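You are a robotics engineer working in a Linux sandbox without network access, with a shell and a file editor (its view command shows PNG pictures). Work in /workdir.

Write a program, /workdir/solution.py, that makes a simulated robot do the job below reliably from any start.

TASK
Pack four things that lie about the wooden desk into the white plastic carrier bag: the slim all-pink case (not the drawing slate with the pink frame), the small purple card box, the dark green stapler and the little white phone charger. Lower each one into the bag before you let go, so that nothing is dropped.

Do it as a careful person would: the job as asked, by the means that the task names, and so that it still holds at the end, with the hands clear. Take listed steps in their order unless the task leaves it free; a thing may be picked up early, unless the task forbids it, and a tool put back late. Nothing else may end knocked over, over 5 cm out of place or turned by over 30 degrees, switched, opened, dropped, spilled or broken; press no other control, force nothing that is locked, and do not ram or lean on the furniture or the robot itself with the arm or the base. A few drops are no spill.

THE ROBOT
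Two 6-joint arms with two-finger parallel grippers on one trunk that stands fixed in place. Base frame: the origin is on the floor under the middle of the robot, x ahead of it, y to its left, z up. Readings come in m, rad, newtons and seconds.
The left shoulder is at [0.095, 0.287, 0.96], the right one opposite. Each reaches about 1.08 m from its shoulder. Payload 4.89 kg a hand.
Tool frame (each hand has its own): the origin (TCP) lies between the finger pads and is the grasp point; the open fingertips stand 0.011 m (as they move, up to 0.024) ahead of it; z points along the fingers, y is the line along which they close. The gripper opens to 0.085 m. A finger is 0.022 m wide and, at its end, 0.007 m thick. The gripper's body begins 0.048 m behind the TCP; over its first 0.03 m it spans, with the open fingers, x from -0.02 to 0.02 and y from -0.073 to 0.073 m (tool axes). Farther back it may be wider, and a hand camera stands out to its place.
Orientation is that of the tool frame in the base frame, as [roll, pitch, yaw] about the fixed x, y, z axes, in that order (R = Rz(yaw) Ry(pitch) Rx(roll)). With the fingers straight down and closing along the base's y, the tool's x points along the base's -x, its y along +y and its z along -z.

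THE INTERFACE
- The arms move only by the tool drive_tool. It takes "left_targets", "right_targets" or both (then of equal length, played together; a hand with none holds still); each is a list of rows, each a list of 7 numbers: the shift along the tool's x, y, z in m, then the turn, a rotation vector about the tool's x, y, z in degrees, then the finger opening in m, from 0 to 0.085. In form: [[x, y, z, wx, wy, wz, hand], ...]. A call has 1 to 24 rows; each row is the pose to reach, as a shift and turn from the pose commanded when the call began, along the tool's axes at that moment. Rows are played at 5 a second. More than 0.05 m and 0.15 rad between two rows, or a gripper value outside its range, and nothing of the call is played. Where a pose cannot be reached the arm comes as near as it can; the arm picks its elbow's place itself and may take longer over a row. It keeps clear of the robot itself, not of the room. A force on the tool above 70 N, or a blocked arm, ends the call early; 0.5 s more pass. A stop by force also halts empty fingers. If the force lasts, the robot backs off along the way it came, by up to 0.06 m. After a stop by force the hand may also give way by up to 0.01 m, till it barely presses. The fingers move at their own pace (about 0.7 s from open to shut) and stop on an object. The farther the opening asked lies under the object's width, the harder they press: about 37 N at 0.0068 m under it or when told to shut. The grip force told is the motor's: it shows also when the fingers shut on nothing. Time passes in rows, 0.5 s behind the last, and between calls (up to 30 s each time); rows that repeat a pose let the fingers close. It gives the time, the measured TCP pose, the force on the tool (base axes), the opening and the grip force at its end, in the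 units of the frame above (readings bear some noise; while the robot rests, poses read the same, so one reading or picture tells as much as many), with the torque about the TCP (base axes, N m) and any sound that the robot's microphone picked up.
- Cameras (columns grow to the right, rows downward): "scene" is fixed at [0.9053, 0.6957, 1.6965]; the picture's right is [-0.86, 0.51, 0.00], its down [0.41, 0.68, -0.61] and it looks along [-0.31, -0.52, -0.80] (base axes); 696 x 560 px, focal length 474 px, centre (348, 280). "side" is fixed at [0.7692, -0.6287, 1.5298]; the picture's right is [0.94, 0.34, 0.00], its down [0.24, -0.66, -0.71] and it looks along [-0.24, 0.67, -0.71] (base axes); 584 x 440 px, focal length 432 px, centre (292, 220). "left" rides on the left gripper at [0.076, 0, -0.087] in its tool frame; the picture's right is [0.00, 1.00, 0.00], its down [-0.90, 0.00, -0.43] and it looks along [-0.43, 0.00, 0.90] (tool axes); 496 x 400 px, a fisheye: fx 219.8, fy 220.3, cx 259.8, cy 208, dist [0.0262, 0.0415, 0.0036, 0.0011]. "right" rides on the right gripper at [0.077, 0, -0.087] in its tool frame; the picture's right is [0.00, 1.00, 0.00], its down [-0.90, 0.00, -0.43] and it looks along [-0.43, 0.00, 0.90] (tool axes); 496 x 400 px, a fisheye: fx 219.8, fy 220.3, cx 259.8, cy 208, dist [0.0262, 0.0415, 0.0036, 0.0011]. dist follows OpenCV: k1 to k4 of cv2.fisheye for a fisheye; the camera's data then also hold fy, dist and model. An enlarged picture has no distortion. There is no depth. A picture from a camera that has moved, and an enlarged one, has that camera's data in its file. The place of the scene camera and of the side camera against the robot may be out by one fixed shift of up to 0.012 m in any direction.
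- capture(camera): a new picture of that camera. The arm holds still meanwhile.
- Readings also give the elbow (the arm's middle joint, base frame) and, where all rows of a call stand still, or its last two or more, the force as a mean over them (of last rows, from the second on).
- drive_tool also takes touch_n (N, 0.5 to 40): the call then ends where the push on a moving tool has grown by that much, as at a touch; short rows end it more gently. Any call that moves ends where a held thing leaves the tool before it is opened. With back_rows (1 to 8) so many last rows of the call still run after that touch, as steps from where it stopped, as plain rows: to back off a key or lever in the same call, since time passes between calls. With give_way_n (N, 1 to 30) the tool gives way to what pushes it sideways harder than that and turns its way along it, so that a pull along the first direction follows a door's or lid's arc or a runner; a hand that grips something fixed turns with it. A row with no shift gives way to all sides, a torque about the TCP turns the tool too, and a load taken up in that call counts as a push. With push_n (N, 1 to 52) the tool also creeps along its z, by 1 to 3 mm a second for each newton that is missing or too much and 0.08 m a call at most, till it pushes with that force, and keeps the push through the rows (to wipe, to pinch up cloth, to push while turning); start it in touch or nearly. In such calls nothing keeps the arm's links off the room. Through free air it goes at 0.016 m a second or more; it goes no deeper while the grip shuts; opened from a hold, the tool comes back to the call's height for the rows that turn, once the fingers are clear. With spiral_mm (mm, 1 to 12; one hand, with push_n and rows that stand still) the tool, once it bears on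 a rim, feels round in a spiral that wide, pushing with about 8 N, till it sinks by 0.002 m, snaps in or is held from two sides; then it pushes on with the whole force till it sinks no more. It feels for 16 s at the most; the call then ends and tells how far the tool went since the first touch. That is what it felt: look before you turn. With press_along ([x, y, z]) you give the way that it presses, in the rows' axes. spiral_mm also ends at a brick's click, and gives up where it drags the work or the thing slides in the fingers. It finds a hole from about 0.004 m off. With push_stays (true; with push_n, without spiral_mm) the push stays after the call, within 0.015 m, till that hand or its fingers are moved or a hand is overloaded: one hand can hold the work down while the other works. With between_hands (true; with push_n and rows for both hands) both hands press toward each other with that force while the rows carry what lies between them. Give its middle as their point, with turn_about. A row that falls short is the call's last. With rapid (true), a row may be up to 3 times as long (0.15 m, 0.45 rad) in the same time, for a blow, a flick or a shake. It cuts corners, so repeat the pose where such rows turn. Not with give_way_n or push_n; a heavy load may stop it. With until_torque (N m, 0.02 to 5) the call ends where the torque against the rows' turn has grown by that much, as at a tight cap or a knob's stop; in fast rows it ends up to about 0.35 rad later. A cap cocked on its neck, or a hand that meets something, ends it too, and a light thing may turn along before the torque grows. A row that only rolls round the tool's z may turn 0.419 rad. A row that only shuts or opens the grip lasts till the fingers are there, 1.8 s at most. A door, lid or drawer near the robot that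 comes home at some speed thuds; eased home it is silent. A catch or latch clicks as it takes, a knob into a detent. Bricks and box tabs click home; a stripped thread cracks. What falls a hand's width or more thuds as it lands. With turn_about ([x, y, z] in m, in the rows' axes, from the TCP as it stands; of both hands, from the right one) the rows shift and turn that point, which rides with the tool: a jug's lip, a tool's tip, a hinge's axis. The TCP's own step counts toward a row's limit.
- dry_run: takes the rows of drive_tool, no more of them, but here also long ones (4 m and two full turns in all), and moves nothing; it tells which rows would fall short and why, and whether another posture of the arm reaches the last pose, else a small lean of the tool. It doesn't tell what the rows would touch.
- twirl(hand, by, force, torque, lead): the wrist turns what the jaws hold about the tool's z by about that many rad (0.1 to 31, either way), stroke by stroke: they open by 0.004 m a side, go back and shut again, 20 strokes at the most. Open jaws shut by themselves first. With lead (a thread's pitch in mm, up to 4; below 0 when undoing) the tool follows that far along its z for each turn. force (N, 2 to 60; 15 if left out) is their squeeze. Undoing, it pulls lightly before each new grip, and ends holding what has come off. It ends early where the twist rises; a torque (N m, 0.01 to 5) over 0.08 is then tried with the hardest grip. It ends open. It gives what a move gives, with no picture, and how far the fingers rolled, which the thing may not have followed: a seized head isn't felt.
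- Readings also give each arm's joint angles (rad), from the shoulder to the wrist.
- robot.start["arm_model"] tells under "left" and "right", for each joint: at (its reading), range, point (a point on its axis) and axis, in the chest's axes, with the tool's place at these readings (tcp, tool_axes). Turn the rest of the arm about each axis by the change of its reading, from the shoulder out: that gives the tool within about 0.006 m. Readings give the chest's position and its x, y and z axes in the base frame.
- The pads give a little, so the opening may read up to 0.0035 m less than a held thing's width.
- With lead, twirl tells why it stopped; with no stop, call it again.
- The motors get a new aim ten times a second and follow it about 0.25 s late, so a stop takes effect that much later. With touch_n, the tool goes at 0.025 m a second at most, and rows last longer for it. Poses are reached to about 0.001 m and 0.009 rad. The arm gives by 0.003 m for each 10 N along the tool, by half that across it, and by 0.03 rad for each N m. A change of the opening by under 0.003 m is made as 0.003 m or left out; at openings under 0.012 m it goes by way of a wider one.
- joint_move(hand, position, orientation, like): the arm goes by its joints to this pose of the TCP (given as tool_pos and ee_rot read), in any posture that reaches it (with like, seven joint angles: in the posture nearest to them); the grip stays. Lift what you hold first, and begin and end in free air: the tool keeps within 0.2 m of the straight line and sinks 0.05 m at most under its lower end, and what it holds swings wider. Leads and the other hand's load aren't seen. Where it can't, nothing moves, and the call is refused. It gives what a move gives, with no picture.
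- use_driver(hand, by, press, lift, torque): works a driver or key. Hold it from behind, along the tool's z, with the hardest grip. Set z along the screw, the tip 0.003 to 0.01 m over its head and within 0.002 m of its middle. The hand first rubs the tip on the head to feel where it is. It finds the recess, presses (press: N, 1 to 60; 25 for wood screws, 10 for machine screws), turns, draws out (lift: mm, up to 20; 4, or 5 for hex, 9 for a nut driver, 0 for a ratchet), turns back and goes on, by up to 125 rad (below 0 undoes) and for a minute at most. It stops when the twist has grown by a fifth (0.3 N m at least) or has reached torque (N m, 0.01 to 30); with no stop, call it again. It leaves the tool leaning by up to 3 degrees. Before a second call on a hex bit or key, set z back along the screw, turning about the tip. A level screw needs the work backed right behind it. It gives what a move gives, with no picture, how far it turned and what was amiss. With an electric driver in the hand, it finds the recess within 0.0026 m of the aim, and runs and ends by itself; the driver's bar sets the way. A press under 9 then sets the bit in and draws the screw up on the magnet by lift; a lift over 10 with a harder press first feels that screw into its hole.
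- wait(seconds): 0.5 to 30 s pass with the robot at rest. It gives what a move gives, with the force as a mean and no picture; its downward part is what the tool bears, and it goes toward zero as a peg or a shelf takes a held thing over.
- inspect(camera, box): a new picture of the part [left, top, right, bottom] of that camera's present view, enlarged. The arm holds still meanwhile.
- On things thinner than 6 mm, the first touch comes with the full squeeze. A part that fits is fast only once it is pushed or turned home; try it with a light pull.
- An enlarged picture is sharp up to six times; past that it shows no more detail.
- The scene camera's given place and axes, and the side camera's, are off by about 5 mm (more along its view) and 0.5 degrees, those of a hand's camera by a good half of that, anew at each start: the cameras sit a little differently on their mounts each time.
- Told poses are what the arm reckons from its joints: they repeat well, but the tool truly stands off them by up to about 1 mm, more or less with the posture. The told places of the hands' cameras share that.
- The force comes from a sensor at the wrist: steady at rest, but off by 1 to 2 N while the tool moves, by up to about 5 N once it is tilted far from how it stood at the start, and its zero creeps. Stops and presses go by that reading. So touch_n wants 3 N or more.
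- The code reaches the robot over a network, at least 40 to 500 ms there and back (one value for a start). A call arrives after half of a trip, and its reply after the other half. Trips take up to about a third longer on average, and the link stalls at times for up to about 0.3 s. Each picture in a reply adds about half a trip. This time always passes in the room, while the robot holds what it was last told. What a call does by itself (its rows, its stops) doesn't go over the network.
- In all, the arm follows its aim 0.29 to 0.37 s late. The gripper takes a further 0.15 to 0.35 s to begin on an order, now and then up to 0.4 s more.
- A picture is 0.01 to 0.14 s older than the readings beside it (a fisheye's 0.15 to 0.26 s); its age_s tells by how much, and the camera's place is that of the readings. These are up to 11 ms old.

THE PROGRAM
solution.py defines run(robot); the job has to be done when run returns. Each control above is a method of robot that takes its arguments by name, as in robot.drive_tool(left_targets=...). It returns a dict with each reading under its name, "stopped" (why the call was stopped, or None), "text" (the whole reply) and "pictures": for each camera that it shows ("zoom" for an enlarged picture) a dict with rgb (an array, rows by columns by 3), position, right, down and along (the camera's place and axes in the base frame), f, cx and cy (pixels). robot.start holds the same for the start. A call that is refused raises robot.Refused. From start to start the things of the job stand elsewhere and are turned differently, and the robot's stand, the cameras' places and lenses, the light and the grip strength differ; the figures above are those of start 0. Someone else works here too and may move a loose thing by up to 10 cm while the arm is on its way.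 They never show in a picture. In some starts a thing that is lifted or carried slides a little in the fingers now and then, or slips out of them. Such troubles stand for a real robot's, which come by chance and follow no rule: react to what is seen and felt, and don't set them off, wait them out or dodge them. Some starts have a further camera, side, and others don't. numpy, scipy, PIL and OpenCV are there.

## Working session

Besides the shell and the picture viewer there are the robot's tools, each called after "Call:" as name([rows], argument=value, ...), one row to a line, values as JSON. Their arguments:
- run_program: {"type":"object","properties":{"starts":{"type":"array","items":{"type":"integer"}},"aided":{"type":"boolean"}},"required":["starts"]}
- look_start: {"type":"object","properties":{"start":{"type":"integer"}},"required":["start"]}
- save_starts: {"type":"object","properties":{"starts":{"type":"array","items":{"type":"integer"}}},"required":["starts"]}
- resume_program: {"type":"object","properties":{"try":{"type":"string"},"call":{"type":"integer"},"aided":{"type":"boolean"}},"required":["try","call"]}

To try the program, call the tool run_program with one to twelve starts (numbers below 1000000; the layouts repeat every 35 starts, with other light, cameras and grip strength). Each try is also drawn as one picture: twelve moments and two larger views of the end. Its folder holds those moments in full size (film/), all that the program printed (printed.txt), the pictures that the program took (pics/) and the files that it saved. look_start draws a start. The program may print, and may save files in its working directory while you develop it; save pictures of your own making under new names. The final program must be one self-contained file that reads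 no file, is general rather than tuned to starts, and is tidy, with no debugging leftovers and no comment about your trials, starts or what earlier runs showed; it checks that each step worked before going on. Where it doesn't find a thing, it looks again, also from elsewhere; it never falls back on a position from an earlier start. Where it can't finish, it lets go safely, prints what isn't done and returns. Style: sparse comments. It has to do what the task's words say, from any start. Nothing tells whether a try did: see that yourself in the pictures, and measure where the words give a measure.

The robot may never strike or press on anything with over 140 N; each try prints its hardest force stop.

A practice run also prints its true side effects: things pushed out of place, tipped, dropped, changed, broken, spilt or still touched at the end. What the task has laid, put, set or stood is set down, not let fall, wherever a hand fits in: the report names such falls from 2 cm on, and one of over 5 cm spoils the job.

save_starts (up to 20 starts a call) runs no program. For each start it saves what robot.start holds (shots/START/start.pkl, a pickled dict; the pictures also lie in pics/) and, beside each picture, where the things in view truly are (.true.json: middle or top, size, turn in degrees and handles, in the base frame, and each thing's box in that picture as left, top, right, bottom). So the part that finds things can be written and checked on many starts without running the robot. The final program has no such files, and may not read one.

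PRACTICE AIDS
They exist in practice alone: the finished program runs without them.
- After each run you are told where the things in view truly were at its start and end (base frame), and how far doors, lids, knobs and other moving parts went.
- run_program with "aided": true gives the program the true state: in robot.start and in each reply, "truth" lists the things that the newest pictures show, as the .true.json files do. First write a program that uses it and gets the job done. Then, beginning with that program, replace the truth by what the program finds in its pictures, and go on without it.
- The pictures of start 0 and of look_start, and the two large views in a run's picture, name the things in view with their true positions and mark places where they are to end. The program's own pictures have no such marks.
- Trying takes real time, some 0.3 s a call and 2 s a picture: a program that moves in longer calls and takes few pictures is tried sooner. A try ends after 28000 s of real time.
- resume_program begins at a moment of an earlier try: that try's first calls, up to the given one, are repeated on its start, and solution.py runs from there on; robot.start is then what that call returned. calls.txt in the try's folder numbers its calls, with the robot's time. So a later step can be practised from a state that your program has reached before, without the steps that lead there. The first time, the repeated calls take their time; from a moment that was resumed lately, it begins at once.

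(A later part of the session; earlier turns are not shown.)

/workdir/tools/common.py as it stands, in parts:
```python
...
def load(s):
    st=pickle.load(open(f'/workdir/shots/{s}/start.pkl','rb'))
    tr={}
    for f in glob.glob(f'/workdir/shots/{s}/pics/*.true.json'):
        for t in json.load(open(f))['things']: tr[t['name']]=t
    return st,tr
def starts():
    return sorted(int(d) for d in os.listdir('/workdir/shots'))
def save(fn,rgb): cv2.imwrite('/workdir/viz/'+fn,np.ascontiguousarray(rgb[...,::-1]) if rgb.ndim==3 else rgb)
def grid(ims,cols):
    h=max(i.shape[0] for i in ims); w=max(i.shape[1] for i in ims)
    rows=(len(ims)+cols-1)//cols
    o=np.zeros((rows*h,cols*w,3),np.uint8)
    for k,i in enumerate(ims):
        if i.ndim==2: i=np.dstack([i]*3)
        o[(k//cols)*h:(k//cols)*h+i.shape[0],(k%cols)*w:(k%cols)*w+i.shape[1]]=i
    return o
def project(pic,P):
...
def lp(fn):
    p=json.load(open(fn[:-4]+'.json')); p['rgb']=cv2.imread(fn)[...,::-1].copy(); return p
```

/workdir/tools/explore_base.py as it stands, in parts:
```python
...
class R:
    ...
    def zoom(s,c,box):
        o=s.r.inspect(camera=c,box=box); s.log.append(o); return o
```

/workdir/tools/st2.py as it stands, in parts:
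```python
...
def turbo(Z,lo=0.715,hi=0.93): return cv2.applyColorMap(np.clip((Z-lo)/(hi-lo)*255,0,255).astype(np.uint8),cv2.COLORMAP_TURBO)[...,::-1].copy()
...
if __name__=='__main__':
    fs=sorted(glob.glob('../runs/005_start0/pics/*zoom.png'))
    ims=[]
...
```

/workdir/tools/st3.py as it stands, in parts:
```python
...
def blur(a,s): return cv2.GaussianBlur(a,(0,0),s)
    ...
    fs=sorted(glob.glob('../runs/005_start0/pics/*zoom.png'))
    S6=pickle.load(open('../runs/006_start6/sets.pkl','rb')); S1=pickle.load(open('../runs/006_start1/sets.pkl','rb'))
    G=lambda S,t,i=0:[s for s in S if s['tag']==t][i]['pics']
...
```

View /workdir/viz/a.png

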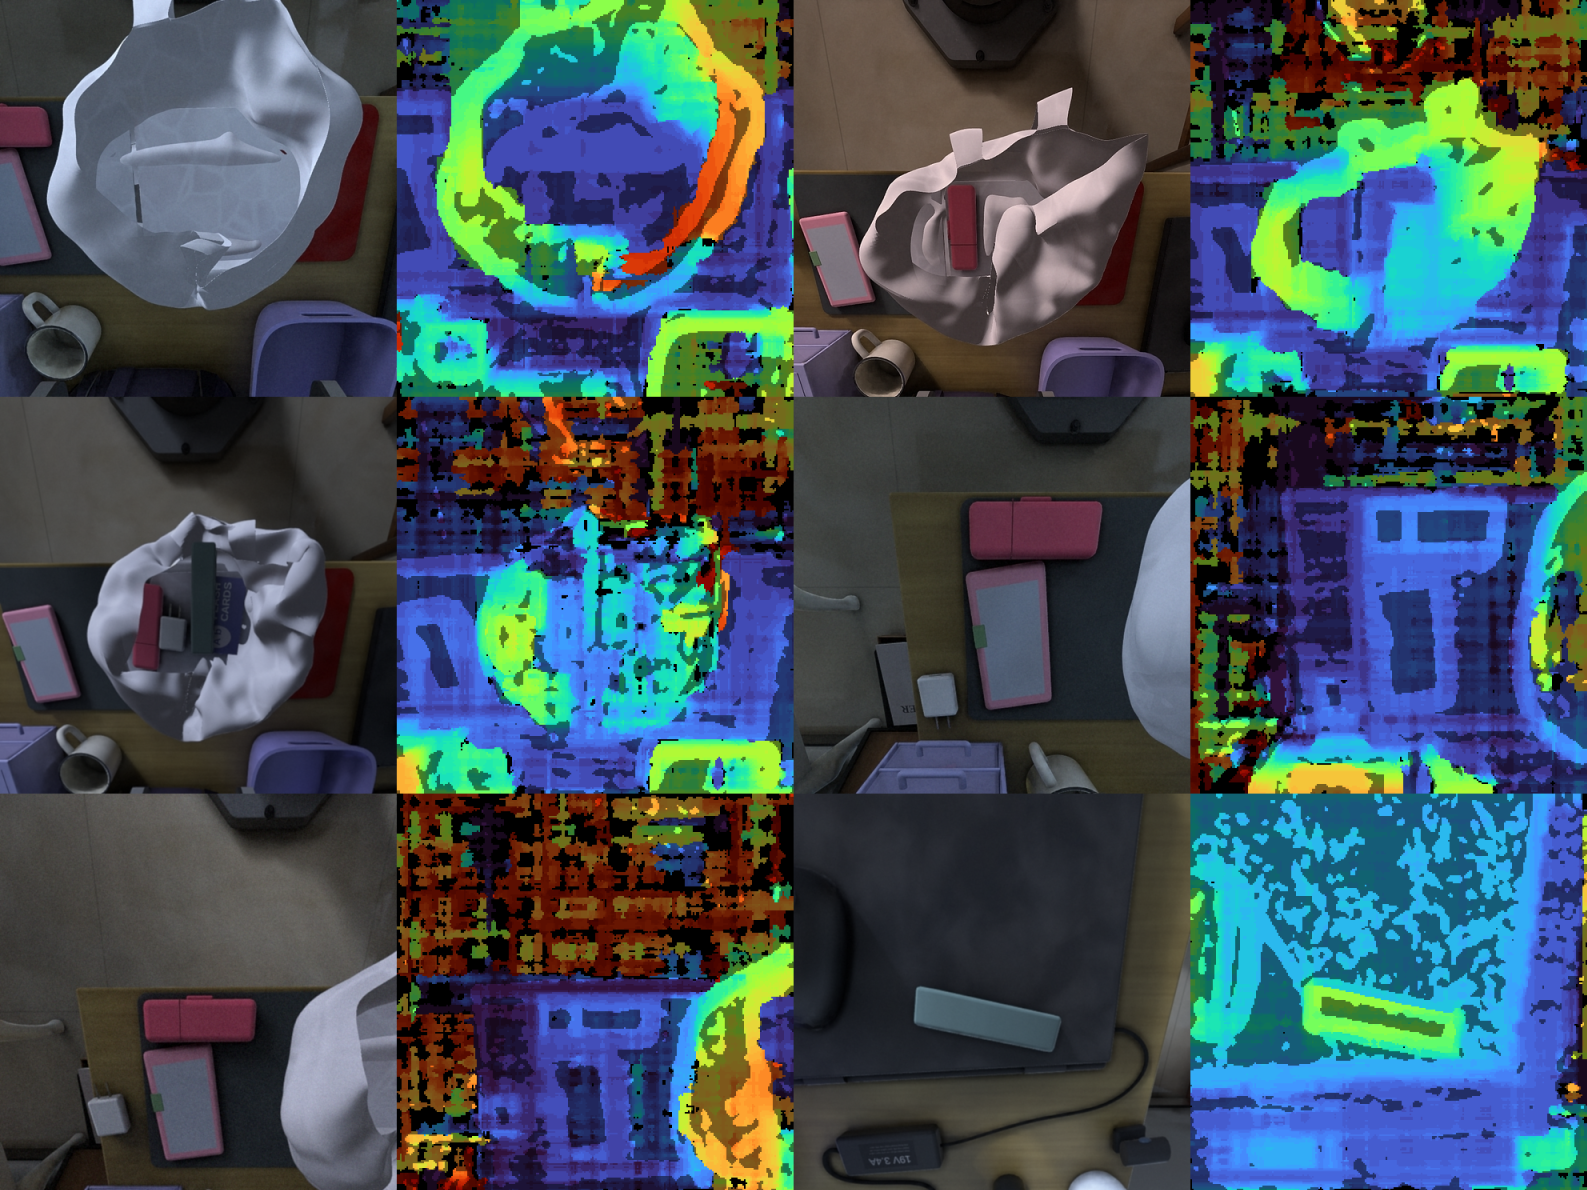

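```bash
cd /workdir/tools; cat > col.py <<'E'
from common import *
st,tr=load(0); print(st['arm_model']['left']); print(list(tr)); print(tr['stapler']); print(tr['white carrier bag'])
rows={}
for s in starts():
    st,tr=load(s)
    off=np.array(tr['white carrier bag']['centre'])-[0.646,0.032,0.778]; off[2]=0
    for cam in('left','right'):
        p=st['pictures'][cam]; im=cv2.blur(p['rgb'].astype(np.float32),(3,3))
        def col(P):
            uv=project(p,np.atleast_2d(P)); ok=(uv[:,0]>2)&(uv[:,0]<493)&(uv[:,1]>2)&(uv[:,1]<397)
            if not ok.any(): return None
            return np.median(im[uv[ok,1].astype(int),uv[ok,0].astype(int)],0)
        g=np.mgrid[-.05:.05:8j,-.06:.06:8j].reshape(2,-1).T
        w=col(np.c_[g+[0.62,0.03],np.full(len(g),.8)]+off)
        if w is None: continue
        rows.setdefault(cam+' bag',[]).append(w)
        def add(n,P):
            c=col(P)
            if c is not None: rows.setdefault(n,[]).append(np.r_[np.log(c[0]/c[1]*w[1]/w[0]),np.log(c[2]/c[1]*w[1]/w[2]),np.log(c.mean()/w.mean())])
        for n in (['card box','stapler'] if cam=='left' else ['toy harmonica case','phone charger']):
            if n not in tr: continue
            t=tr[n]; a=np.radians(t['yaw']); ax=np.array([np.cos(a),np.sin(a),0]); c=np.array([*t['centre'][:2],t['top_z'] if 'top_z' in t else t['foot_top_z'][1]])
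            add(n,[c+ax*k for k in {'card box':[-.04,-.035,.035,.04,0],'stapler':[-.03,0,.03],'toy harmonica case':[-.03,0,.03],'phone charger':[-.005,0,.005]}[n]])
        if cam=='left': add('laptop',np.array([[.80,.40,.75],[.62,.60,.75],[.68,.45,.75]])+off); add('desk L',np.array([[.56,.25,.725],[.75,.25,.725],[.58,.24,.725]])+off)
        else: add('pad',np.array([[.66,-.14,.728],[.70,-.14,.728],[.62,-.14,.728]])+off); add('screen',np.array([[.66,-.205,.739]])+off); add('desk R',np.array([[.56,-.27,.725],[.57,-.28,.725]])+off)
for k,v in rows.items():
    v=np.array(v); print(k,len(v),'\n  mean',v.mean(0).round(2),'sd',v.std(0).round(2),'min',v.min(0).round(2),'max',v.max(0).round(2))
for cam in('left','right'):
    v=np.array(rows[cam+' bag']); l=np.log(v[:,[0,2]]/v[:,[1]]); print(cam,l.mean(0),l.std(0),l.min(0),l.max(0))
E
python3 col.py
```

```text
{'at': [-0.25621, 0.09198, 0.0, 1.51268, 1.60448, 1.57167, -0.25552], 'range': [[-2.96706, 2.96706], [-1.65806, 1.95477], [0.0, 0.0], [0.03491, 2.86234], [-1.15192, 4.76475], [-2.96706, 2.96706], [-3.05433, 3.05433]], 'point': [[0.06, 0.42, 0.0], [0.095, 0.2865, 0.0], [0.095, 0.2865, 0.0], [0.0995, 0.4231, 0.4232], [0.4785, 0.5224, 0.4099], [0.5107, 0.3995, 0.4099], [0.6074, 0.4249, 0.3099]], 'axis': [[0.0, 0.0, -1.0], [-0.2533, 0.9674, 0.0], [0.0, 0.0, 0.0], [-0.2533, 0.9674, 0.0], [0.2533, -0.9674, 0.0], [0.9674, 0.2533, -0.0001], [0.0003, -0.0009, 1.0]], 'slides': [False, False, False, False, False, False, False], 'tcp': [0.6073, 0.4251, 0.1679], 'tool_axes': [[-1.0, -0.0006, 0.0003], [-0.0006, 1.0, 0.0009], [-0.0003, 0.0009, -1.0]]}
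['toy harmonica case', 'white carrier bag', 'card box', 'stapler', 'phone charger', 'green stapler arm', 'computer mouse', 'laptop lid', 'laptop']
{'name': 'stapler', 'centre': [0.626, 0.407, 0.762], 'size': [0.118, 0.03, 0.024], 'yaw': 106.0, 'tilt': 0, 'foot_top_z': [0.75, 0.774], 'box': [223, 141, 280, 159]}
{'name': 'white carrier bag', 'centre': [0.646, 0.032, 0.778], 'corners': [[0.788, 0.014, 0.741], [0.687, 0.163, 0.778], [0.487, 0.105, 0.821], [0.576, -0.095, 0.771]], 'top_z': 0.915, 'box': [42, 91, 158, 225]}
left bag 35 
  mean [117.03 122.27 134.87] sd [15.96 16.86 19.06] min [67.67 68.56 73.72] max [152.83 160.44 184.17]
card box 35 
  mean [-0.02  0.21 -0.26] sd [0.01 0.1  0.34] min [-0.04 -0.06 -1.54] max [0.01 0.32 0.15]
stapler 35 
  mean [-0.2  -0.06 -0.7 ] sd [0.05 0.02 0.2 ] min [-0.24 -0.08 -1.28] max [-0.01 -0.01 -0.25]
laptop 35 
  mean [-0.07  0.03 -1.58] sd [0.02 0.05 0.17] min [-0.14 -0.02 -1.9 ] max [-0.02  0.27 -1.22]
desk L 35 
  mean [ 0.16 -0.5  -0.76] sd [0.04 0.05 0.12] min [ 0.12 -0.62 -0.93] max [ 0.32 -0.38 -0.32]
right bag 35 
  mean [129.31 134.75 149.82] sd [15.31 17.51 20.8 ] min [100.67 107.33 114.5 ] max [159.39 178.78 211.67]
toy harmonica case 35 
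  mean [ 0.87  0.21 -0.36] sd [0.03 0.01 0.13] min [ 0.82  0.19 -0.59] max [ 0.96  0.26 -0.09]
phone charger 35 
  mean [-0.01 -0.03  0.11] sd [0.01 0.01 0.14] min [-0.03 -0.06 -0.27] max [ 0.01 -0.01  0.37]
pad 35 
  mean [-0.1   0.   -1.25] sd [0.02 0.02 0.14] min [-0.13 -0.04 -1.5 ] max [-0.04  0.04 -0.87]
screen 35 
  mean [-0.05  0.03 -0.  ] sd [0.01 0.01 0.13] min [-0.06  0.01 -0.26] max [-0.03  0.05  0.26]
desk R 35 
  mean [ 0.14 -0.51 -0.5 ] sd [0.03 0.1  0.2 ] min [-0.02 -0.59 -0.89] max [ 0.16 -0.06  0.08]
left [-0.04341561  0.09748406] [0.03768738 0.03767469] [-0.10397867  0.00395065] [0.07343621 0.17490938]
right [-0.03999231  0.10493314] [0.04886817 0.03999416] [-0.12389093  0.02620627] [0.11664625 0.1913532 ]
```

```bash
cd /workdir/tools; python3 - <<'E'
from common import *
ims=[]
for s in [1,4,9,14,20,24]:
    st,tr=load(s)
    ims+=[st['pictures']['right']['rgb'],st['pictures']['left']['rgb']]
save('a.png',grid(ims,4))
E
```

```text
(no output)
```

View /workdir/viz/a.png

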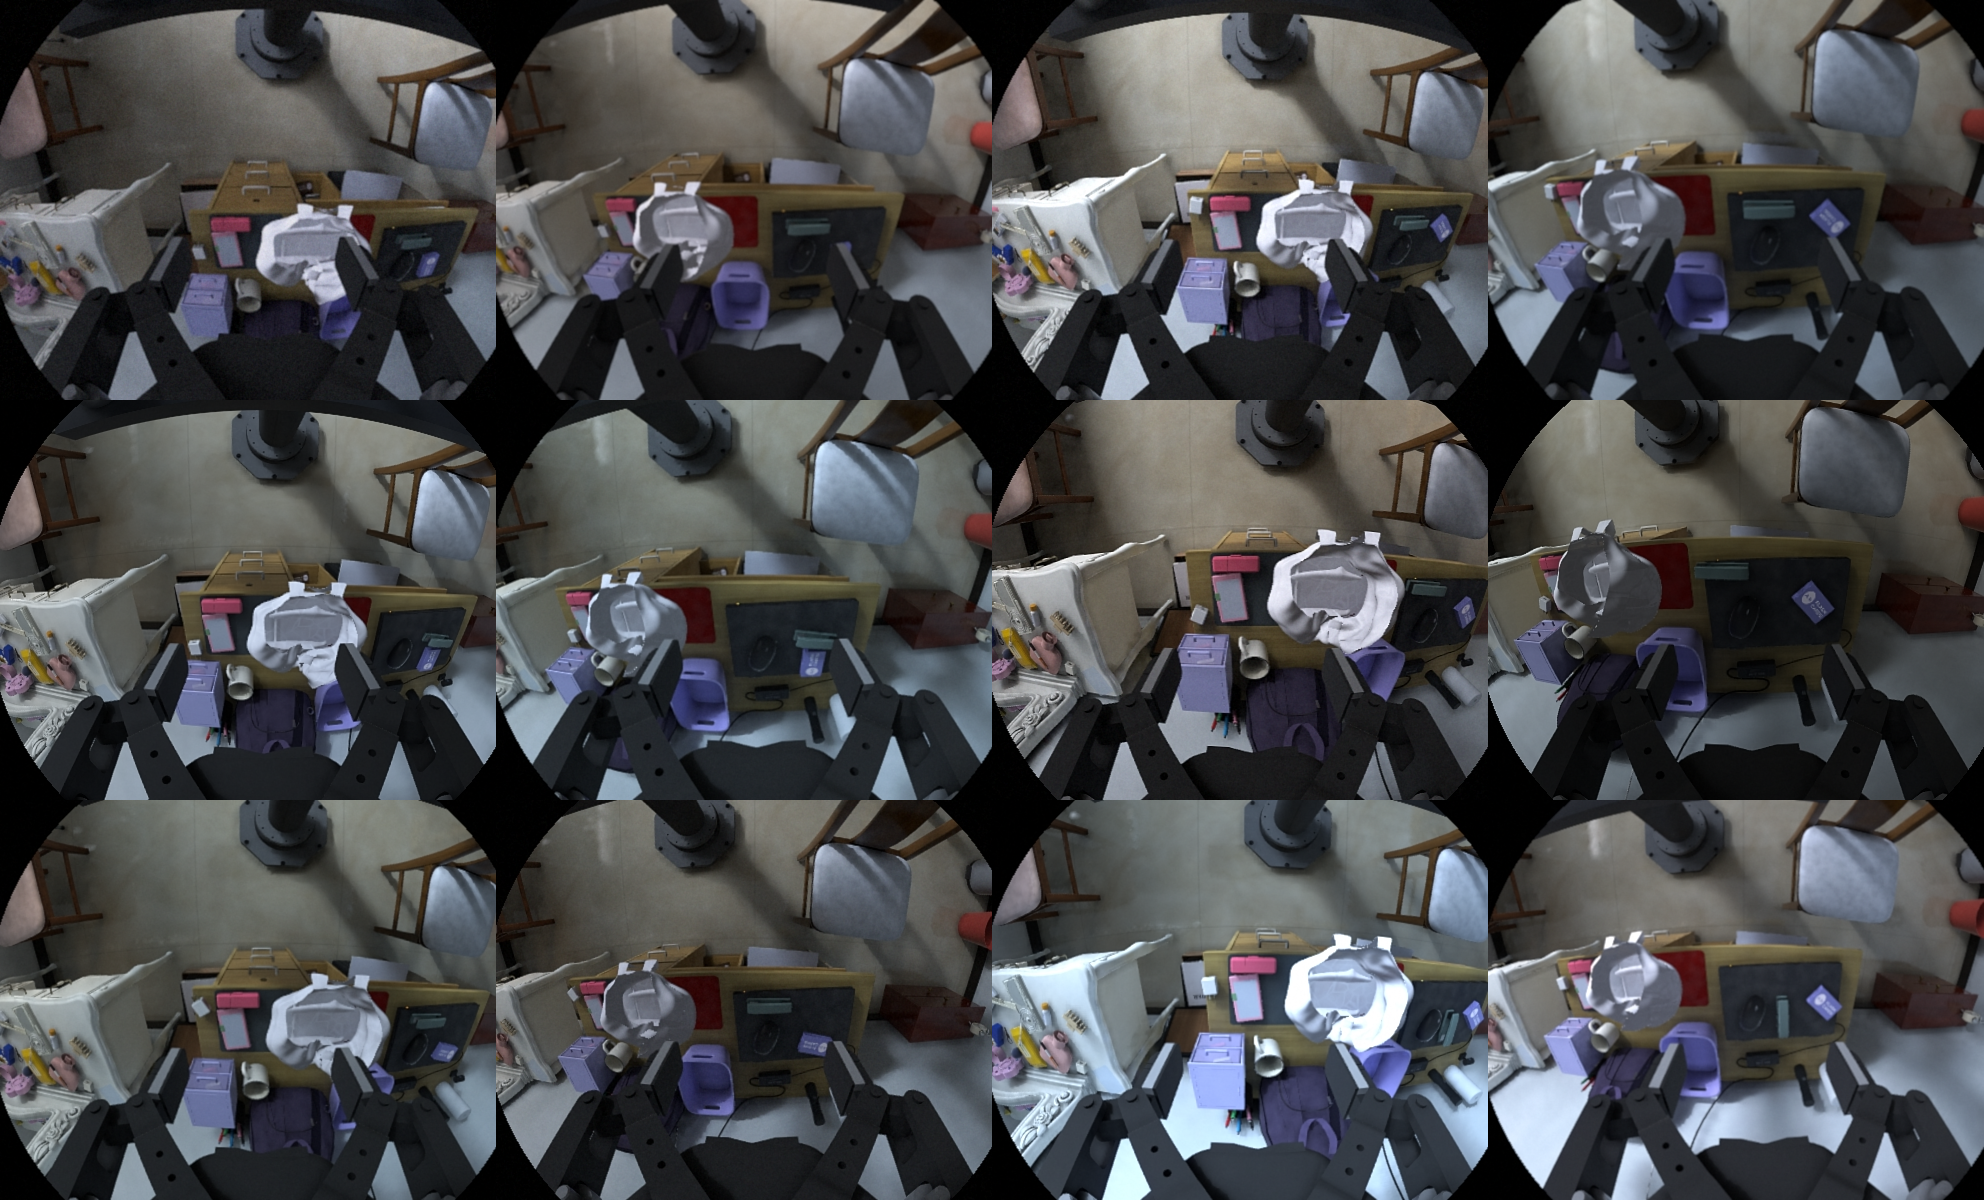

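```bash
cd /workdir/tools; python3 - <<'E'
from common import *
for run,off in(('006_start6',.05),('007_start0',0),('005_start0',0)):
  print(run)
  for f in sorted(glob.glob(f'../runs/{run}/pics/*.png'))[::(3 if run!='007_start0' else 1)]:
    if 'scene' in f or 'side' in f: continue
    p=lp(f); im=cv2.blur(p['rgb'].astype(np.float32),(9,9)); out=[]
    for n,P in [('lap',[.80+off,.42,.75]),('lap2',[.62+off,.47,.75]),('mat',[.62+off,.19,.728]),('screen',[.66+off,-.205,.739]),('pad',[.58+off,-.11,.728])]:
        uv=project(p,P)
        if 5<uv[0]<im.shape[1]-5 and 5<uv[1]<(im.shape[0]-5 if 'zoom' in f else 225): out.append(f'{n} {im[int(uv[1]),int(uv[0])].round().astype(int)}')
    print(os.path.basename(f),np.round(p['position'],2),im.shape[:2],round(p['f']),'mean',im.mean().round(),*out)
E
cat ../runs/007_start0/pics/044_zoom.json; cat ../runs/007_start0/pics/006_left.json; df -h /workdir | tail -1
```

```text
006_start6
000_left.png [0.41 0.35 1.29] (400, 496) 220 mean 63.0 lap2 [24 27 33] mat [50 10 12] screen [127 136 161] pad [89 91 99]
009_zoom.png [ 0.63 -0.15  1.04] (496, 496) 346 mean 75.0 screen [124 116 125] pad [28 26 27]
018_zoom.png [ 0.63 -0.11  0.92] (496, 496) 474 mean 94.0 screen [68 64 68] pad [30 27 28]
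040_zoom.png [0.67 0.02 1.17] (496, 496) 352 mean 74.0 mat [76 66 67] screen [125 117 126] pad [219 195 197]
047_zoom.png [0.62 0.02 1.16] (496, 496) 373 mean 77.0 mat [62 53 53] screen [127 119 129] pad [171 154 155]
055_zoom.png [0.75 0.58 1.04] (496, 496) 342 mean 45.0 lap [18 21 27] lap2 [19 21 26]
062_zoom.png [0.72 0.55 1.04] (496, 496) 346 mean 47.0 lap [19 22 27] lap2 [19 21 26]
080_left.png [0.6  0.06 0.84] (400, 496) 220 mean 120.0 pad [133 139 160]
092_zoom.png [0.67 0.06 1.17] (496, 496) 347 mean 69.0 mat [109 115 133] screen [ 98 109 133] pad [44 45 53]
101_zoom.png [ 0.64 -0.28  1.03] (496, 496) 352 mean 71.0 screen [128 120 128] pad [32 30 30]
108_zoom.png [ 0.61 -0.28  1.03] (496, 496) 374 mean 77.0 screen [137 129 137] pad [34 33 33]
121_right.png [0.56 0.02 1.05] (400, 496) 220 mean 81.0 lap2 [31 27 28] mat [239 213 211] screen [155 145 153] pad [137 126 123]
136_zoom.png [0.7  0.02 1.17] (496, 496) 342 mean 76.0 mat [149 133 136] screen [126 118 128] pad [131 116 117]
143_zoom.png [ 0.66 -0.02  1.17] (496, 496) 348 mean 79.0 mat [73 63 64] screen [134 126 135] pad [213 192 194]
151_zoom.png [0.83 0.54 1.04] (496, 496) 346 mean 47.0 lap [31 34 41]
159_zoom.png [0.82 0.43 0.92] (496, 496) 474 mean 45.0 lap [27 31 36]
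178_zoom.png [0.67 0.02 1.17] (496, 496) 352 mean 64.0 mat [ 95  97 113] screen [ 94 105 129] pad [64 69 80]
185_zoom.png [0.63 0.02 1.17] (496, 496) 373 mean 67.0 mat [56 56 65] screen [ 98 109 133] pad [27 31 37]
007_start0
000_left.png [0.53 0.43 1.21] (400, 496) 220 mean 67.0 lap2 [34 45 50] mat [66 16 18] screen [109 120 137] pad [ 90  99 114]
000_right.png [ 0.38 -0.14  1.3 ] (400, 496) 220 mean 70.0 lap2 [67 86 96] mat [174 189 218] screen [ 97 113 136] pad [34 41 48]
006_left.png [0.69 0.57 0.92] (400, 496) 220 mean 41.0 lap2 [10 14 17]
015_left.png [0.54 0.02 1.06] (400, 496) 220 mean 65.0 lap2 [61 76 83] mat [198 211 235] screen [ 83  95 114] pad [179 192 214]
031_left.png [0.54 0.02 0.84] (400, 496) 220 mean 84.0 pad [ 89  97 113]
044_zoom.png [0.6  0.03 1.17] (496, 496) 388 mean 76.0 mat [178 188 204] screen [ 83  96 115] pad [193 206 225]
052_right.png [ 0.58 -0.1   0.92] (400, 496) 220 mean 86.0 pad [30 36 43]
061_right.png [0.53 0.01 1.08] (400, 496) 220 mean 74.0 lap2 [ 72  93 104] mat [249 254 254] pad [170 185 202]
075_right.png [0.53 0.01 0.88] (400, 496) 220 mean 85.0 pad [ 83  92 108]
088_zoom.png [0.6  0.02 1.17] (496, 496) 388 mean 78.0 mat [ 91 101 119] screen [ 87 102 126] pad [178 193 216]
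005_start0
000_left.png [0.53 0.43 1.21] (400, 496) 220 mean 67.0 lap2 [34 45 50] mat [66 16 18] screen [109 120 137] pad [ 90  99 114]
008_zoom.png [0.62 0.07 1.17] (496, 496) 419 mean 87.0 mat [66 17 19] screen [ 89 105 129] pad [ 85  95 111]
015_zoom.png [ 0.64 -0.22  1.03] (496, 496) 352 mean 63.0 screen [ 82  96 119] pad [28 34 40]
022_zoom.png [ 0.61 -0.22  1.03] (496, 496) 352 mean 62.0 screen [ 82  96 118] pad [28 34 40]
031_zoom.png [0.71 0.45 1.07] (496, 496) 280 mean 59.0 lap [24 28 32] lap2 [28 36 41]
038_zoom.png [0.68 0.42 1.07] (496, 496) 280 mean 55.0 lap [21 25 29] lap2 [25 33 38] mat [69 18 20]
047_zoom.png [0.6  0.39 1.09] (496, 496) 710 mean 72.0
054_zoom.png [0.6  0.39 1.09] (496, 496) 710 mean 70.0
{"position": [0.603, 0.0257, 1.1668], "right": [0.0012, 1.0, -0.0004], "down": [0.9029, -0.0009, 0.4298], "along": [0.4298, -0.0008, -0.9029], "f": 388.3, "cx": 247.3, "cy": 365.0, "age_s": 0.223}{"position": [0.6926, 0.567, 0.9182], "right": [0.3053, 0.9522, -0.0042], "down": [0.8603, -0.274, 0.43], "along": [0.4083, -0.1349, -0.9028], "f": 219.8, "cx": 259.8, "cy": 208.0, "fy": 220.3, "dist": [0.0262, 0.0415, 0.0036, 0.0011], "model": "fisheye", "age_s": 0.197}/dev/vda        252G  1.8G   80G   3% /
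```

```bash
mkdir -p /workdir/src; cd /workdir/src; cat > a_see.py <<'E'
"""Packs the card box, the pink case, the stapler and the charger into the carrier bag.

Heights come from stereo between shifted pictures of a hand camera. The bag is limp,
so each thing goes in along a straight line on which nothing touches its walls.
"""
import itertools
from dataclasses import dataclass

import cv2
import numpy as np
from scipy import ndimage
from scipy.spatial import ConvexHull, cKDTree
from scipy.spatial.transform import Rotation


@dataclass(frozen=True)
class Kind:
    name: str
    size: tuple
    tone: tuple  # log of red/green, blue/green and brightness, against the bag's white
    spread: tuple
    prongs: float = 0.0


KINDS = (
    Kind("card box", (0.090, 0.060, 0.020), (-0.01, 0.30, -0.25), (0.09, 0.14, 0.65)),
    Kind("pink case", (0.105, 0.039, 0.020), (0.87, 0.21, -0.45), (0.22, 0.14, 0.75)),
    Kind("stapler", (0.114, 0.030, 0.042), (-0.22, -0.06, -0.65), (0.08, 0.08, 0.55)),
    Kind("charger", (0.040, 0.034, 0.022), (-0.01, -0.03, 0.10), (0.07, 0.09, 0.55), 0.016),
)

FLIP = np.diag([-1.0, 1.0, -1.0])
NOMINAL_DESK = 0.75
BASELINE = 0.035
TRUSTED = 0.45


# ---------------------------------------------------------------- pictures

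def blur(image, sigma):
    return cv2.GaussianBlur(image, (0, 0), sigma)


def disc(radius):
    size = 2 * max(1, round(radius)) + 1
    return cv2.getStructuringElement(cv2.MORPH_ELLIPSE, (size, size))


def morph(mask, operation, radius):
    return cv2.morphologyEx(mask.astype(np.uint8), operation, disc(radius)) > 0


def project(picture, points):
    offset = np.asarray(points, float) - picture["position"]
    x, y, z = (offset @ np.asarray(picture[axis]) for axis in ("right", "down", "along"))
    if picture.get("model") == "fisheye":
        radius = np.hypot(x, y) + 1e-12
        angle = np.arctan2(radius, z)
        scale = angle * np.polyval([*picture["dist"][::-1], 1], angle ** 2) / radius
    else:
        scale = 1 / np.maximum(z, 1e-6)
    return np.stack([picture["f"] * x * scale + picture["cx"],
                     picture.get("fy", picture["f"]) * y * scale + picture["cy"]], -1)


def sample(picture, points):
    """The colours that the picture shows at a grid of points, and which of them it shows."""
    pixels = (project(picture, points) - 0.5).astype(np.float32)
    rgb = np.asarray(picture["rgb"], np.float32)
    shown = ((pixels >= 0) & (pixels <= np.array(rgb.shape[1::-1]) - 1)).all(-1)
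    return cv2.remap(rgb, pixels, None, cv2.INTER_LINEAR, borderMode=cv2.BORDER_REPLICATE), shown


def plane(centre, shape, step, level):
    x, y = ((np.arange(n) - (n - 1) / 2) * step + c for n, c in zip(shape, centre))
    return np.stack(np.broadcast_arrays(x[:, None], y[None, :], level), -1)


def lay_flat(picture, centre, shape, step, level):
    rgb, shown = sample(picture, plane(centre, 2 * np.array(shape), step / 2, level))
    rays = plane(centre, shape, step, level) - picture["position"]
    above_fingers = rays @ picture["down"] < 0.06 * (rays @ picture["along"])
    return cv2.resize(rgb, shape[::-1], interpolation=cv2.INTER_AREA), shown[::2, ::2] & above_fingers


def tones(rgb, white):
    logs = np.log((blur(rgb, 0.8) + 1) / white)
    return np.dstack([logs[..., 0] - logs[..., 1], logs[..., 2] - logs[..., 1], logs.mean(-1)])


def unlikeness(kind, tone):
    return np.linalg.norm((tone - kind.tone) / kind.spread, axis=-1)


# ---------------------------------------------------------------- stereo

def texture(rgb, shown):
    grey = np.sqrt(rgb.mean(2) + 4)
    detail = blur(grey, 0.6) - blur(grey, 2.5)
    noise = 3 * np.percentile(np.abs(detail[shown]), 40) + 1e-4
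    return (shown * detail / np.sqrt(blur(detail ** 2, 1.5) + noise ** 2)).astype(np.float32)


def smooth_costs(costs, grey, slope=0.25, jump=6.0):
    """Semi-global matching along rows and columns."""
    total = np.zeros_like(costs)
    for axis, way in itertools.product((0, 1), (1, -1)):
        cost, out, shade = (np.swapaxes(a, 0, axis)[::way] for a in (costs, total, grey))
        path = np.zeros_like(cost[0])
        for i in range(len(cost)):
            path -= path.min(1, keepdims=True)
            edge = np.abs(shade[i] - shade[max(i - 1, 0)])
            best = np.minimum(path, np.maximum(jump / (1 + 6 * edge), 2 * slope)[:, None])
            best[:, 1:] = np.minimum(best[:, 1:], path[:, :-1] + slope)
            best[:, :-1] = np.minimum(best[:, :-1], path[:, 1:] + slope)
            path = cost[i] + best
            out[i] += path
    return total


class Scan:
    """Colour and height of everything below the last of several shifted pictures."""

    def __init__(self, pictures, level, half, step):
        self.eye, self.level, self.step = np.array(pictures[-1]["position"]), level, step
        shape = tuple(round(2 * h / step) for h in half)
        sheets = [lay_flat(p, self.eye, shape, step, level) for p in pictures]
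        self.rgb, self.shown = sheets[-1]
        self.ground = plane(self.eye, shape, step, level)
        heights = self.trial_heights()
        costs = self.match([texture(*s) for s in sheets], [p["position"] for p in pictures], heights)
        best = smooth_costs(costs, blur(np.sqrt(self.rgb.mean(2) + 4), 0.7)).argmin(2)
        self.trust = 1 - np.take_along_axis(costs, best[..., None], 2)[..., 0]
        patches = cv2.filterSpeckles(best.astype(np.int16), -1, 60, 2)[0]
        self.trust[(patches < 0) | ~self.shown] = -1
        self.z = heights[best]
        self.points = self.raised(self.ground, self.z)

    def trial_heights(self):
        top = self.eye[2]
        pixel = self.step / (BASELINE * (top - self.level))
        floor, low, high = 1 / top, 1 / (top - self.level + 0.05), 1 / (top - self.level - 0.21)
        return top - 1 / np.r_[np.arange(floor, low, pixel), np.arange(low, high, pixel / 3)]

    def match(self, textures, eyes, heights):
        own = textures[-1]
        energy = blur(own * own, 1.5) + 0.12
        costs = np.empty((len(heights), *own.shape), np.float32)
        corner = self.ground[0, 0]
        for cost, z in zip(costs, heights):
            scores = []
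            for other, eye in zip(textures[:-1], np.array(eyes[:-1])):
                stretch = (eye[2] - self.level) / (eye[2] - z)
                scale = stretch * (self.eye[2] - z) / (self.eye[2] - self.level)
                shift = (eye + (self.raised(corner, z) - eye) * stretch - corner) / self.step
                moved = cv2.warpAffine(other, np.array([[scale, 0, shift[1]], [0, scale, shift[0]]]),
                                       own.shape[::-1], flags=cv2.INTER_LINEAR | cv2.WARP_INVERSE_MAP)
                scores.append(2 * blur(own * moved, 1.5) / (energy + blur(moved * moved, 1.5)))
            cost[:] = 1 - (np.sum(scores, 0) - 0.75 * np.min(scores, 0)) / (len(scores) - 0.75)
        return np.ascontiguousarray(costs.transpose(1, 2, 0))

    def raised(self, ground, z):
        part = (self.eye[2] - np.asarray(z)) / (self.eye[2] - self.level)
        return self.eye + (ground - self.eye) * part[..., None]


# ---------------------------------------------------------------- finding things

@dataclass
class Thing:
    kind: Kind
    foot: np.ndarray  # middle of its underside
    yaw: float
    size: np.ndarray  # as it lies: length, width, height
    misfit: float

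    def local(self, points):
        return (points - self.foot) @ rotation(self.yaw)


def rotation(yaw, roll=0.0, tilt=0.0):
    return Rotation.from_euler("ZXY", [yaw, roll, tilt]).as_matrix()


def blobs(mask, least):
    count, labels, stats, _ = cv2.connectedComponentsWithStats(mask.astype(np.uint8), connectivity=4)
    return [labels == i for i in range(1, count) if stats[i, cv2.CC_STAT_AREA] >= least]


def desk_height(scan):
    tone = tones(scan.rgb, 1.0)
    wood = (tone[..., 1] < -0.25) & (scan.trust > TRUSTED) & (np.abs(scan.z - NOMINAL_DESK) < 0.1)
    return float(np.median(scan.z[wood])) if wood.sum() > 300 else None


def find_bag(scan, desk):
    """The bag's pixels: a large, pale, hollow shape that stands on the desk."""
    tone = tones(scan.rgb, 1.0)
    pale = (np.abs(tone[..., 0] + 0.03) < 0.2) & (np.abs(tone[..., 1] - 0.1) < 0.17) & scan.shown
    pale &= scan.z > desk - 0.015
    pale &= tone[..., 2] > np.percentile(tone[..., 2][scan.shown], 95) - 1.1
    best, least = None, 0.5
    for blob in blobs(morph(pale, cv2.MORPH_OPEN, 0.006 / scan.step), 0.02 / scan.step ** 2):
        points = scan.points[blob & (scan.trust > TRUSTED)]
        if len(points) < 300:
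            continue
        low, high = np.percentile(points, [2, 98], axis=0)
        misfit = np.abs(np.log((high - low)[:2] / 0.25)).max() + 5 * abs(low[2] - desk)
        if misfit < least and high[2] > desk + 0.04:
            best, least = blob, misfit
    return best


def measure(kind, scan, blob, desk):
    """The thing that the blob would be, with how badly its size fits."""
    inner = blob & (scan.trust > 0)
    away = cv2.distanceTransform((~blob).astype(np.uint8), cv2.DIST_L2, 3) * scan.step
    around = (away > 0.008) & (away < 0.025) & scan.shown
    if inner.sum() < 0.3 * blob.sum() or not around.any():
        return None
    top = np.median(scan.z[inner])
    pixel = scan.step * (scan.eye[2] - top) / (scan.eye[2] - scan.level)
    outline = scan.raised(scan.ground[blob], top)[:, :2]
    centre, (length, width), degrees = cv2.minAreaRect(outline.astype(np.float32))
    if length < width:
        length, width, degrees = width, length, degrees + 90
    fill = blob.sum() * pixel ** 2 / ((length + pixel) * (width + pixel))
    stands_out = top - np.percentile(scan.z[around], 35)
    a, b, c = kind.size
    options = []
    for size, odds in (((a, b, c), 0), ((a, c, b), 1.5), ((b, c, a), 2.5)):
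        size = np.array([max(size[:2]), min(size[:2]), size[2]])
        errors = [*((length, width) - size[:2]) / (2 * scan.step + 0.05 * size[:2]),
                  max(0.9 - fill, 0) / 0.08,
                  max(0.8 * size[2] - stands_out, 0) / 0.005,
                  max(desk - (top - size[2]), 0) / 0.008,
                  max(top - size[2] - desk - 0.05, 0) / 0.015]
        options.append(Thing(kind, np.array([*centre, top - size[2]]), np.radians(degrees), size,
                             float(np.hypot(np.linalg.norm(errors), odds))))
    return min(options, key=lambda thing: thing.misfit)


def find(kind, scan, white, desk):
    """All places in the scan where the thing may lie, the likeliest first."""
    unlike = unlikeness(kind, tones(scan.rgb, white))
    smallest = np.prod(sorted(kind.size)[:2]) / scan.step ** 2
    found = []
    for limit in (1.0, 1.4, 1.9):
        mask = ndimage.binary_fill_holes(morph((unlike < limit) & scan.shown, cv2.MORPH_CLOSE, 1))
        for blob in blobs(morph(mask, cv2.MORPH_OPEN, 0.006 / scan.step), 0.6 * smallest):
            thing = measure(kind, scan, blob, desk)
            if thing:
                thing.misfit = np.hypot(thing.misfit, np.percentile(unlike[blob], 35))
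                found.append(thing)
    return sorted((thing for thing in found if thing.misfit < 4), key=lambda thing: thing.misfit)
E
cat > ../tools/t1.py <<'E'
import sys,time; sys.path.insert(0,'../src')
from common import *
from st2 import turbo
import a_see as M
fs=sorted(glob.glob('../runs/005_start0/pics/*zoom.png'))
S6=pickle.load(open('../runs/006_start6/sets.pkl','rb')); S1=pickle.load(open('../runs/006_start1/sets.pkl','rb'))
G=lambda S,t,i=0:[s for s in S if s['tag']==t][i]
sets=[([lp(f) for f in fs[:5]],0,None),([lp(f) for f in fs[5:10]],0,None),([lp(f) for f in fs[10:15]],0,None)]
for S,s in((S6,6),(S1,1)):
    for t in('toy harmonica case','card box','stapler','phone charger'): sets.append((G(S,t)['pics'],s,G(S,t)['truth']))
sets.append((G(S6,'bag')['pics'],6,None))
def white(s,cam):
    st,tr=load(s); p=st['pictures'][cam]; off=np.array(tr['white carrier bag']['centre'])-[0.646,0.032,0.778]; off[2]=0
    g=np.mgrid[-.05:.05:8j,-.06:.06:8j].reshape(2,-1).T; uv=project(p,np.c_[g+[0.62,0.03],np.full(len(g),.8)]+off).astype(int)
    return np.median(p['rgb'][uv[:,1],uv[:,0]],0)
ims=[]
for P,s,tr in sets:
    P=P[1:]+P[:1]; t=time.time(); sc=M.Scan(P,0.725,(.19,.19),0.0013) if P[0]['position'][2]>1.1 else M.Scan(P,0.725,(.15,.15),0.0011); 
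    w=white(s,'left' if sc.eye[1]>0.2 else 'right'); print('---',s,sc.eye,round(time.time()-t,1),len(sc.trial_heights()),M.desk_height(sc))
    for k in M.KINDS:
        t=time.time(); f=M.find(k,sc,w,0.725)
        if f: print('  ',k.name,[(th.foot.round(4),round(np.degrees(th.yaw)),th.size[2],round(th.misfit,2)) for th in f[:3]])
    if tr:
        for t in (tr.values() if isinstance(tr,dict) else tr):
            if t['name'] in('toy harmonica case','card box','stapler','phone charger') and np.hypot(*(np.array(t['centre'])-sc.eye)[:2])<.16: print('      true',t['name'],t['centre'],t['yaw'],t['foot_top_z'])
    col=turbo(sc.z); col[sc.trust<0.45]//=2; col[sc.trust<-.5]=0
    im=np.clip(sc.rgb/w*170,0,255).astype(np.uint8); b=M.find_bag(sc,0.725)
    if b is not None: im[b^M.morph(b,cv2.MORPH_ERODE,1)]=(255,255,0)
    ims+=[im,col]
save('a.png',grid(ims,6))
E
cd ../tools; python3 t1.py
```

```text
--- 0 [0.623  0.0298 1.1658] 0.7 97 0.7237503824993693
   card box [(array([0.7692, 0.1468, 0.7332]), 90, np.float64(0.06), np.float64(2.78)), (array([0.7767, 0.1521, 0.7126]), 90, np.float64(0.06), np.float64(3.8))]
--- 0 [ 0.6431 -0.2199  1.0265] 1.2 251 0.7231626753662023
   pink case [(array([ 0.5749, -0.1845,  0.7212]), 90, np.float64(0.02), np.float64(0.7)), (array([ 0.5746, -0.185 ,  0.7212]), 91, np.float64(0.02), np.float64(0.74)), (array([ 0.5736, -0.1846,  0.7212]), 91, np.float64(0.02), np.float64(1.04))]
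   charger [(array([ 0.7105, -0.2752,  0.7163]), 4, np.float64(0.022), np.float64(1.42)), (array([ 0.7107, -0.2744,  0.7163]), 4, np.float64(0.022), np.float64(1.48)), (array([ 0.7107, -0.2744,  0.7163]), 5, np.float64(0.022), np.float64(1.71))]
--- 0 [0.6837 0.4504 1.0668] 0.9 183 0.7243487107398892
   card box [(array([0.7634, 0.5429, 0.7536]), 162, np.float64(0.02), np.float64(1.35)), (array([0.7634, 0.5429, 0.7536]), 163, np.float64(0.02), np.float64(1.5)), (array([0.7632, 0.5431, 0.7536]), 163, np.float64(0.02), np.float64(1.74))]
   stapler [(array([0.6276, 0.4096, 0.7442]), 105, np.float64(0.042), np.float64(1.33)), (array([0.6276, 0.4091, 0.7442]), 106, np.float64(0.042), np.float64(1.65)), (array([0.6275, 0.409 , 0.7442]), 106, np.float64(0.042), np.float64(1.86))]
   charger [(array([0.7408, 0.5523, 0.7516]), 90, np.float64(0.022), np.float64(3.78))]
--- 6 [ 0.6273 -0.1792  1.0364] 1.0 229 0.7210146097896095
   pink case [(array([ 0.6304, -0.1829,  0.7199]), 90, np.float64(0.02), np.float64(0.76)), (array([ 0.6299, -0.1823,  0.7199]), 89, np.float64(0.02), np.float64(0.77)), (array([ 0.6315, -0.1823,  0.7199]), 90, np.float64(0.02), np.float64(1.08))]
   charger [(array([ 0.6546, -0.2805,  0.7179]), 6, np.float64(0.022), np.float64(1.06)), (array([ 0.6546, -0.2804,  0.7179]), 5, np.float64(0.022), np.float64(1.06)), (array([ 0.6547, -0.2805,  0.7179]), 5, np.float64(0.022), np.float64(1.1))]
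      true toy harmonica case [0.628, -0.18, 0.738] -90.0 [0.728, 0.748]
      true phone charger [0.645, -0.278, 0.736] 95.0 [0.725, 0.747]
--- 6 [0.7161 0.5773 1.0368] 1.1 229 0.7307972099295509
   card box [(array([0.7129, 0.5746, 0.754 ]), 142, np.float64(0.02), np.float64(0.78)), (array([0.713 , 0.5745, 0.754 ]), 142, np.float64(0.02), np.float64(0.82)), (array([0.7129, 0.5746, 0.754 ]), 142, np.float64(0.02), np.float64(0.91))]
   stapler [(array([0.8147, 0.5126, 0.7572]), 90, np.float64(0.03), np.float64(2.24)), (array([0.8143, 0.5118, 0.7593]), 90, np.float64(0.03), np.float64(2.75)), (array([0.8135, 0.5119, 0.7614]), 90, np.float64(0.03), np.float64(3.9))]
      true card box [0.716, 0.578, 0.76] 142.0 [0.75, 0.77]
      true stapler [0.832, 0.51, 0.762] -101.0 [0.75, 0.774]
--- 6 [0.8306 0.5094 1.037 ] 1.0 228 0.7308238711176513
   stapler [(array([0.8291, 0.5068, 0.7474]), 79, np.float64(0.042), np.float64(0.63)), (array([0.8292, 0.5069, 0.7474]), 79, np.float64(0.042), np.float64(0.64)), (array([0.8293, 0.5069, 0.7474]), 79, np.float64(0.042), np.float64(0.73))]
      true stapler [0.832, 0.51, 0.762] -101.0 [0.75, 0.774]
--- 6 [ 0.6366 -0.2789  1.034 ] 1.1 234 0.7240436949654989
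   charger [(array([ 0.6546, -0.2794,  0.7145]), 4, np.float64(0.022), np.float64(1.43)), (array([ 0.6545, -0.2794,  0.7145]), 5, np.float64(0.022), np.float64(1.44)), (array([ 0.6545, -0.2794,  0.7145]), 5, np.float64(0.022), np.float64(1.47))]
      true phone charger [0.645, -0.278, 0.736] 95.0 [0.725, 0.747]
--- 1 [ 0.6786 -0.1795  1.0356] 1.1 231 0.7175513980050985
   pink case [(array([ 0.6773, -0.1784,  0.7137]), 91, np.float64(0.02), np.float64(1.47)), (array([ 0.6773, -0.1779,  0.7106]), 91, np.float64(0.02), np.float64(1.99)), (array([ 0.6777, -0.1779,  0.7106]), 91, np.float64(0.02), np.float64(2.12))]
   charger [(array([ 0.7752, -0.2812,  0.7117]), 9, np.float64(0.022), np.float64(1.83)), (array([ 0.7756, -0.2806,  0.7117]), 8, np.float64(0.022), np.float64(1.94)), (array([ 0.7754, -0.2801,  0.7117]), 6, np.float64(0.022), np.float64(2.33))]
      true toy harmonica case [0.678, -0.18, 0.738] -90.0 [0.728, 0.748]
      true phone charger [0.766, -0.281, 0.736] 98.0 [0.725, 0.747]
--- 1 [0.8433 0.4854 1.037 ] 1.1 228 0.7243963402097182
   card box [(array([0.8462, 0.485 , 0.7444]), 5, np.float64(0.02), np.float64(1.04)), (array([0.8464, 0.4849, 0.7444]), 5, np.float64(0.02), np.float64(1.2)), (array([0.8464, 0.4849, 0.7444]), 5, np.float64(0.02), np.float64(1.44))]
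      true card box [0.844, 0.485, 0.76] 5.0 [0.75, 0.77]
--- 1 [0.6995 0.3706 1.0356] 1.1 231 0.720927028233277
   stapler [(array([0.7306, 0.3697, 0.7385]), 91, np.float64(0.042), np.float64(0.63)), (array([0.7311, 0.3697, 0.7385]), 90, np.float64(0.042), np.float64(0.69)), (array([0.7311, 0.3697, 0.7385]), 90, np.float64(0.042), np.float64(1.03))]
      true stapler [0.73, 0.37, 0.762] -90.0 [0.75, 0.774]
--- 1 [ 0.7077 -0.2827  1.0179] 1.4 275 0.7189916978025994
   charger [(array([ 0.774 , -0.2778,  0.715 ]), 7, np.float64(0.022), np.float64(1.49)), (array([ 0.7742, -0.2776,  0.715 ]), 8, np.float64(0.022), np.float64(1.5))]
      true phone charger [0.766, -0.281, 0.736] 98.0 [0.725, 0.747]
--- 6 [0.6688 0.0239 1.1659] 0.6 96 0.729181506813382
   pink case [(array([ 0.6725, -0.014 ,  0.7247]), 180, np.float64(0.02), np.float64(0.6)), (array([ 0.6725, -0.0146,  0.7247]), 180, np.float64(0.02), np.float64(0.94)), (array([ 0.6725, -0.0146,  0.7247]), 180, np.float64(0.02), np.float64(0.95))]
   charger [(array([0.5714, 0.0831, 0.7977]), 102, np.float64(0.034), np.float64(3.11))]
```

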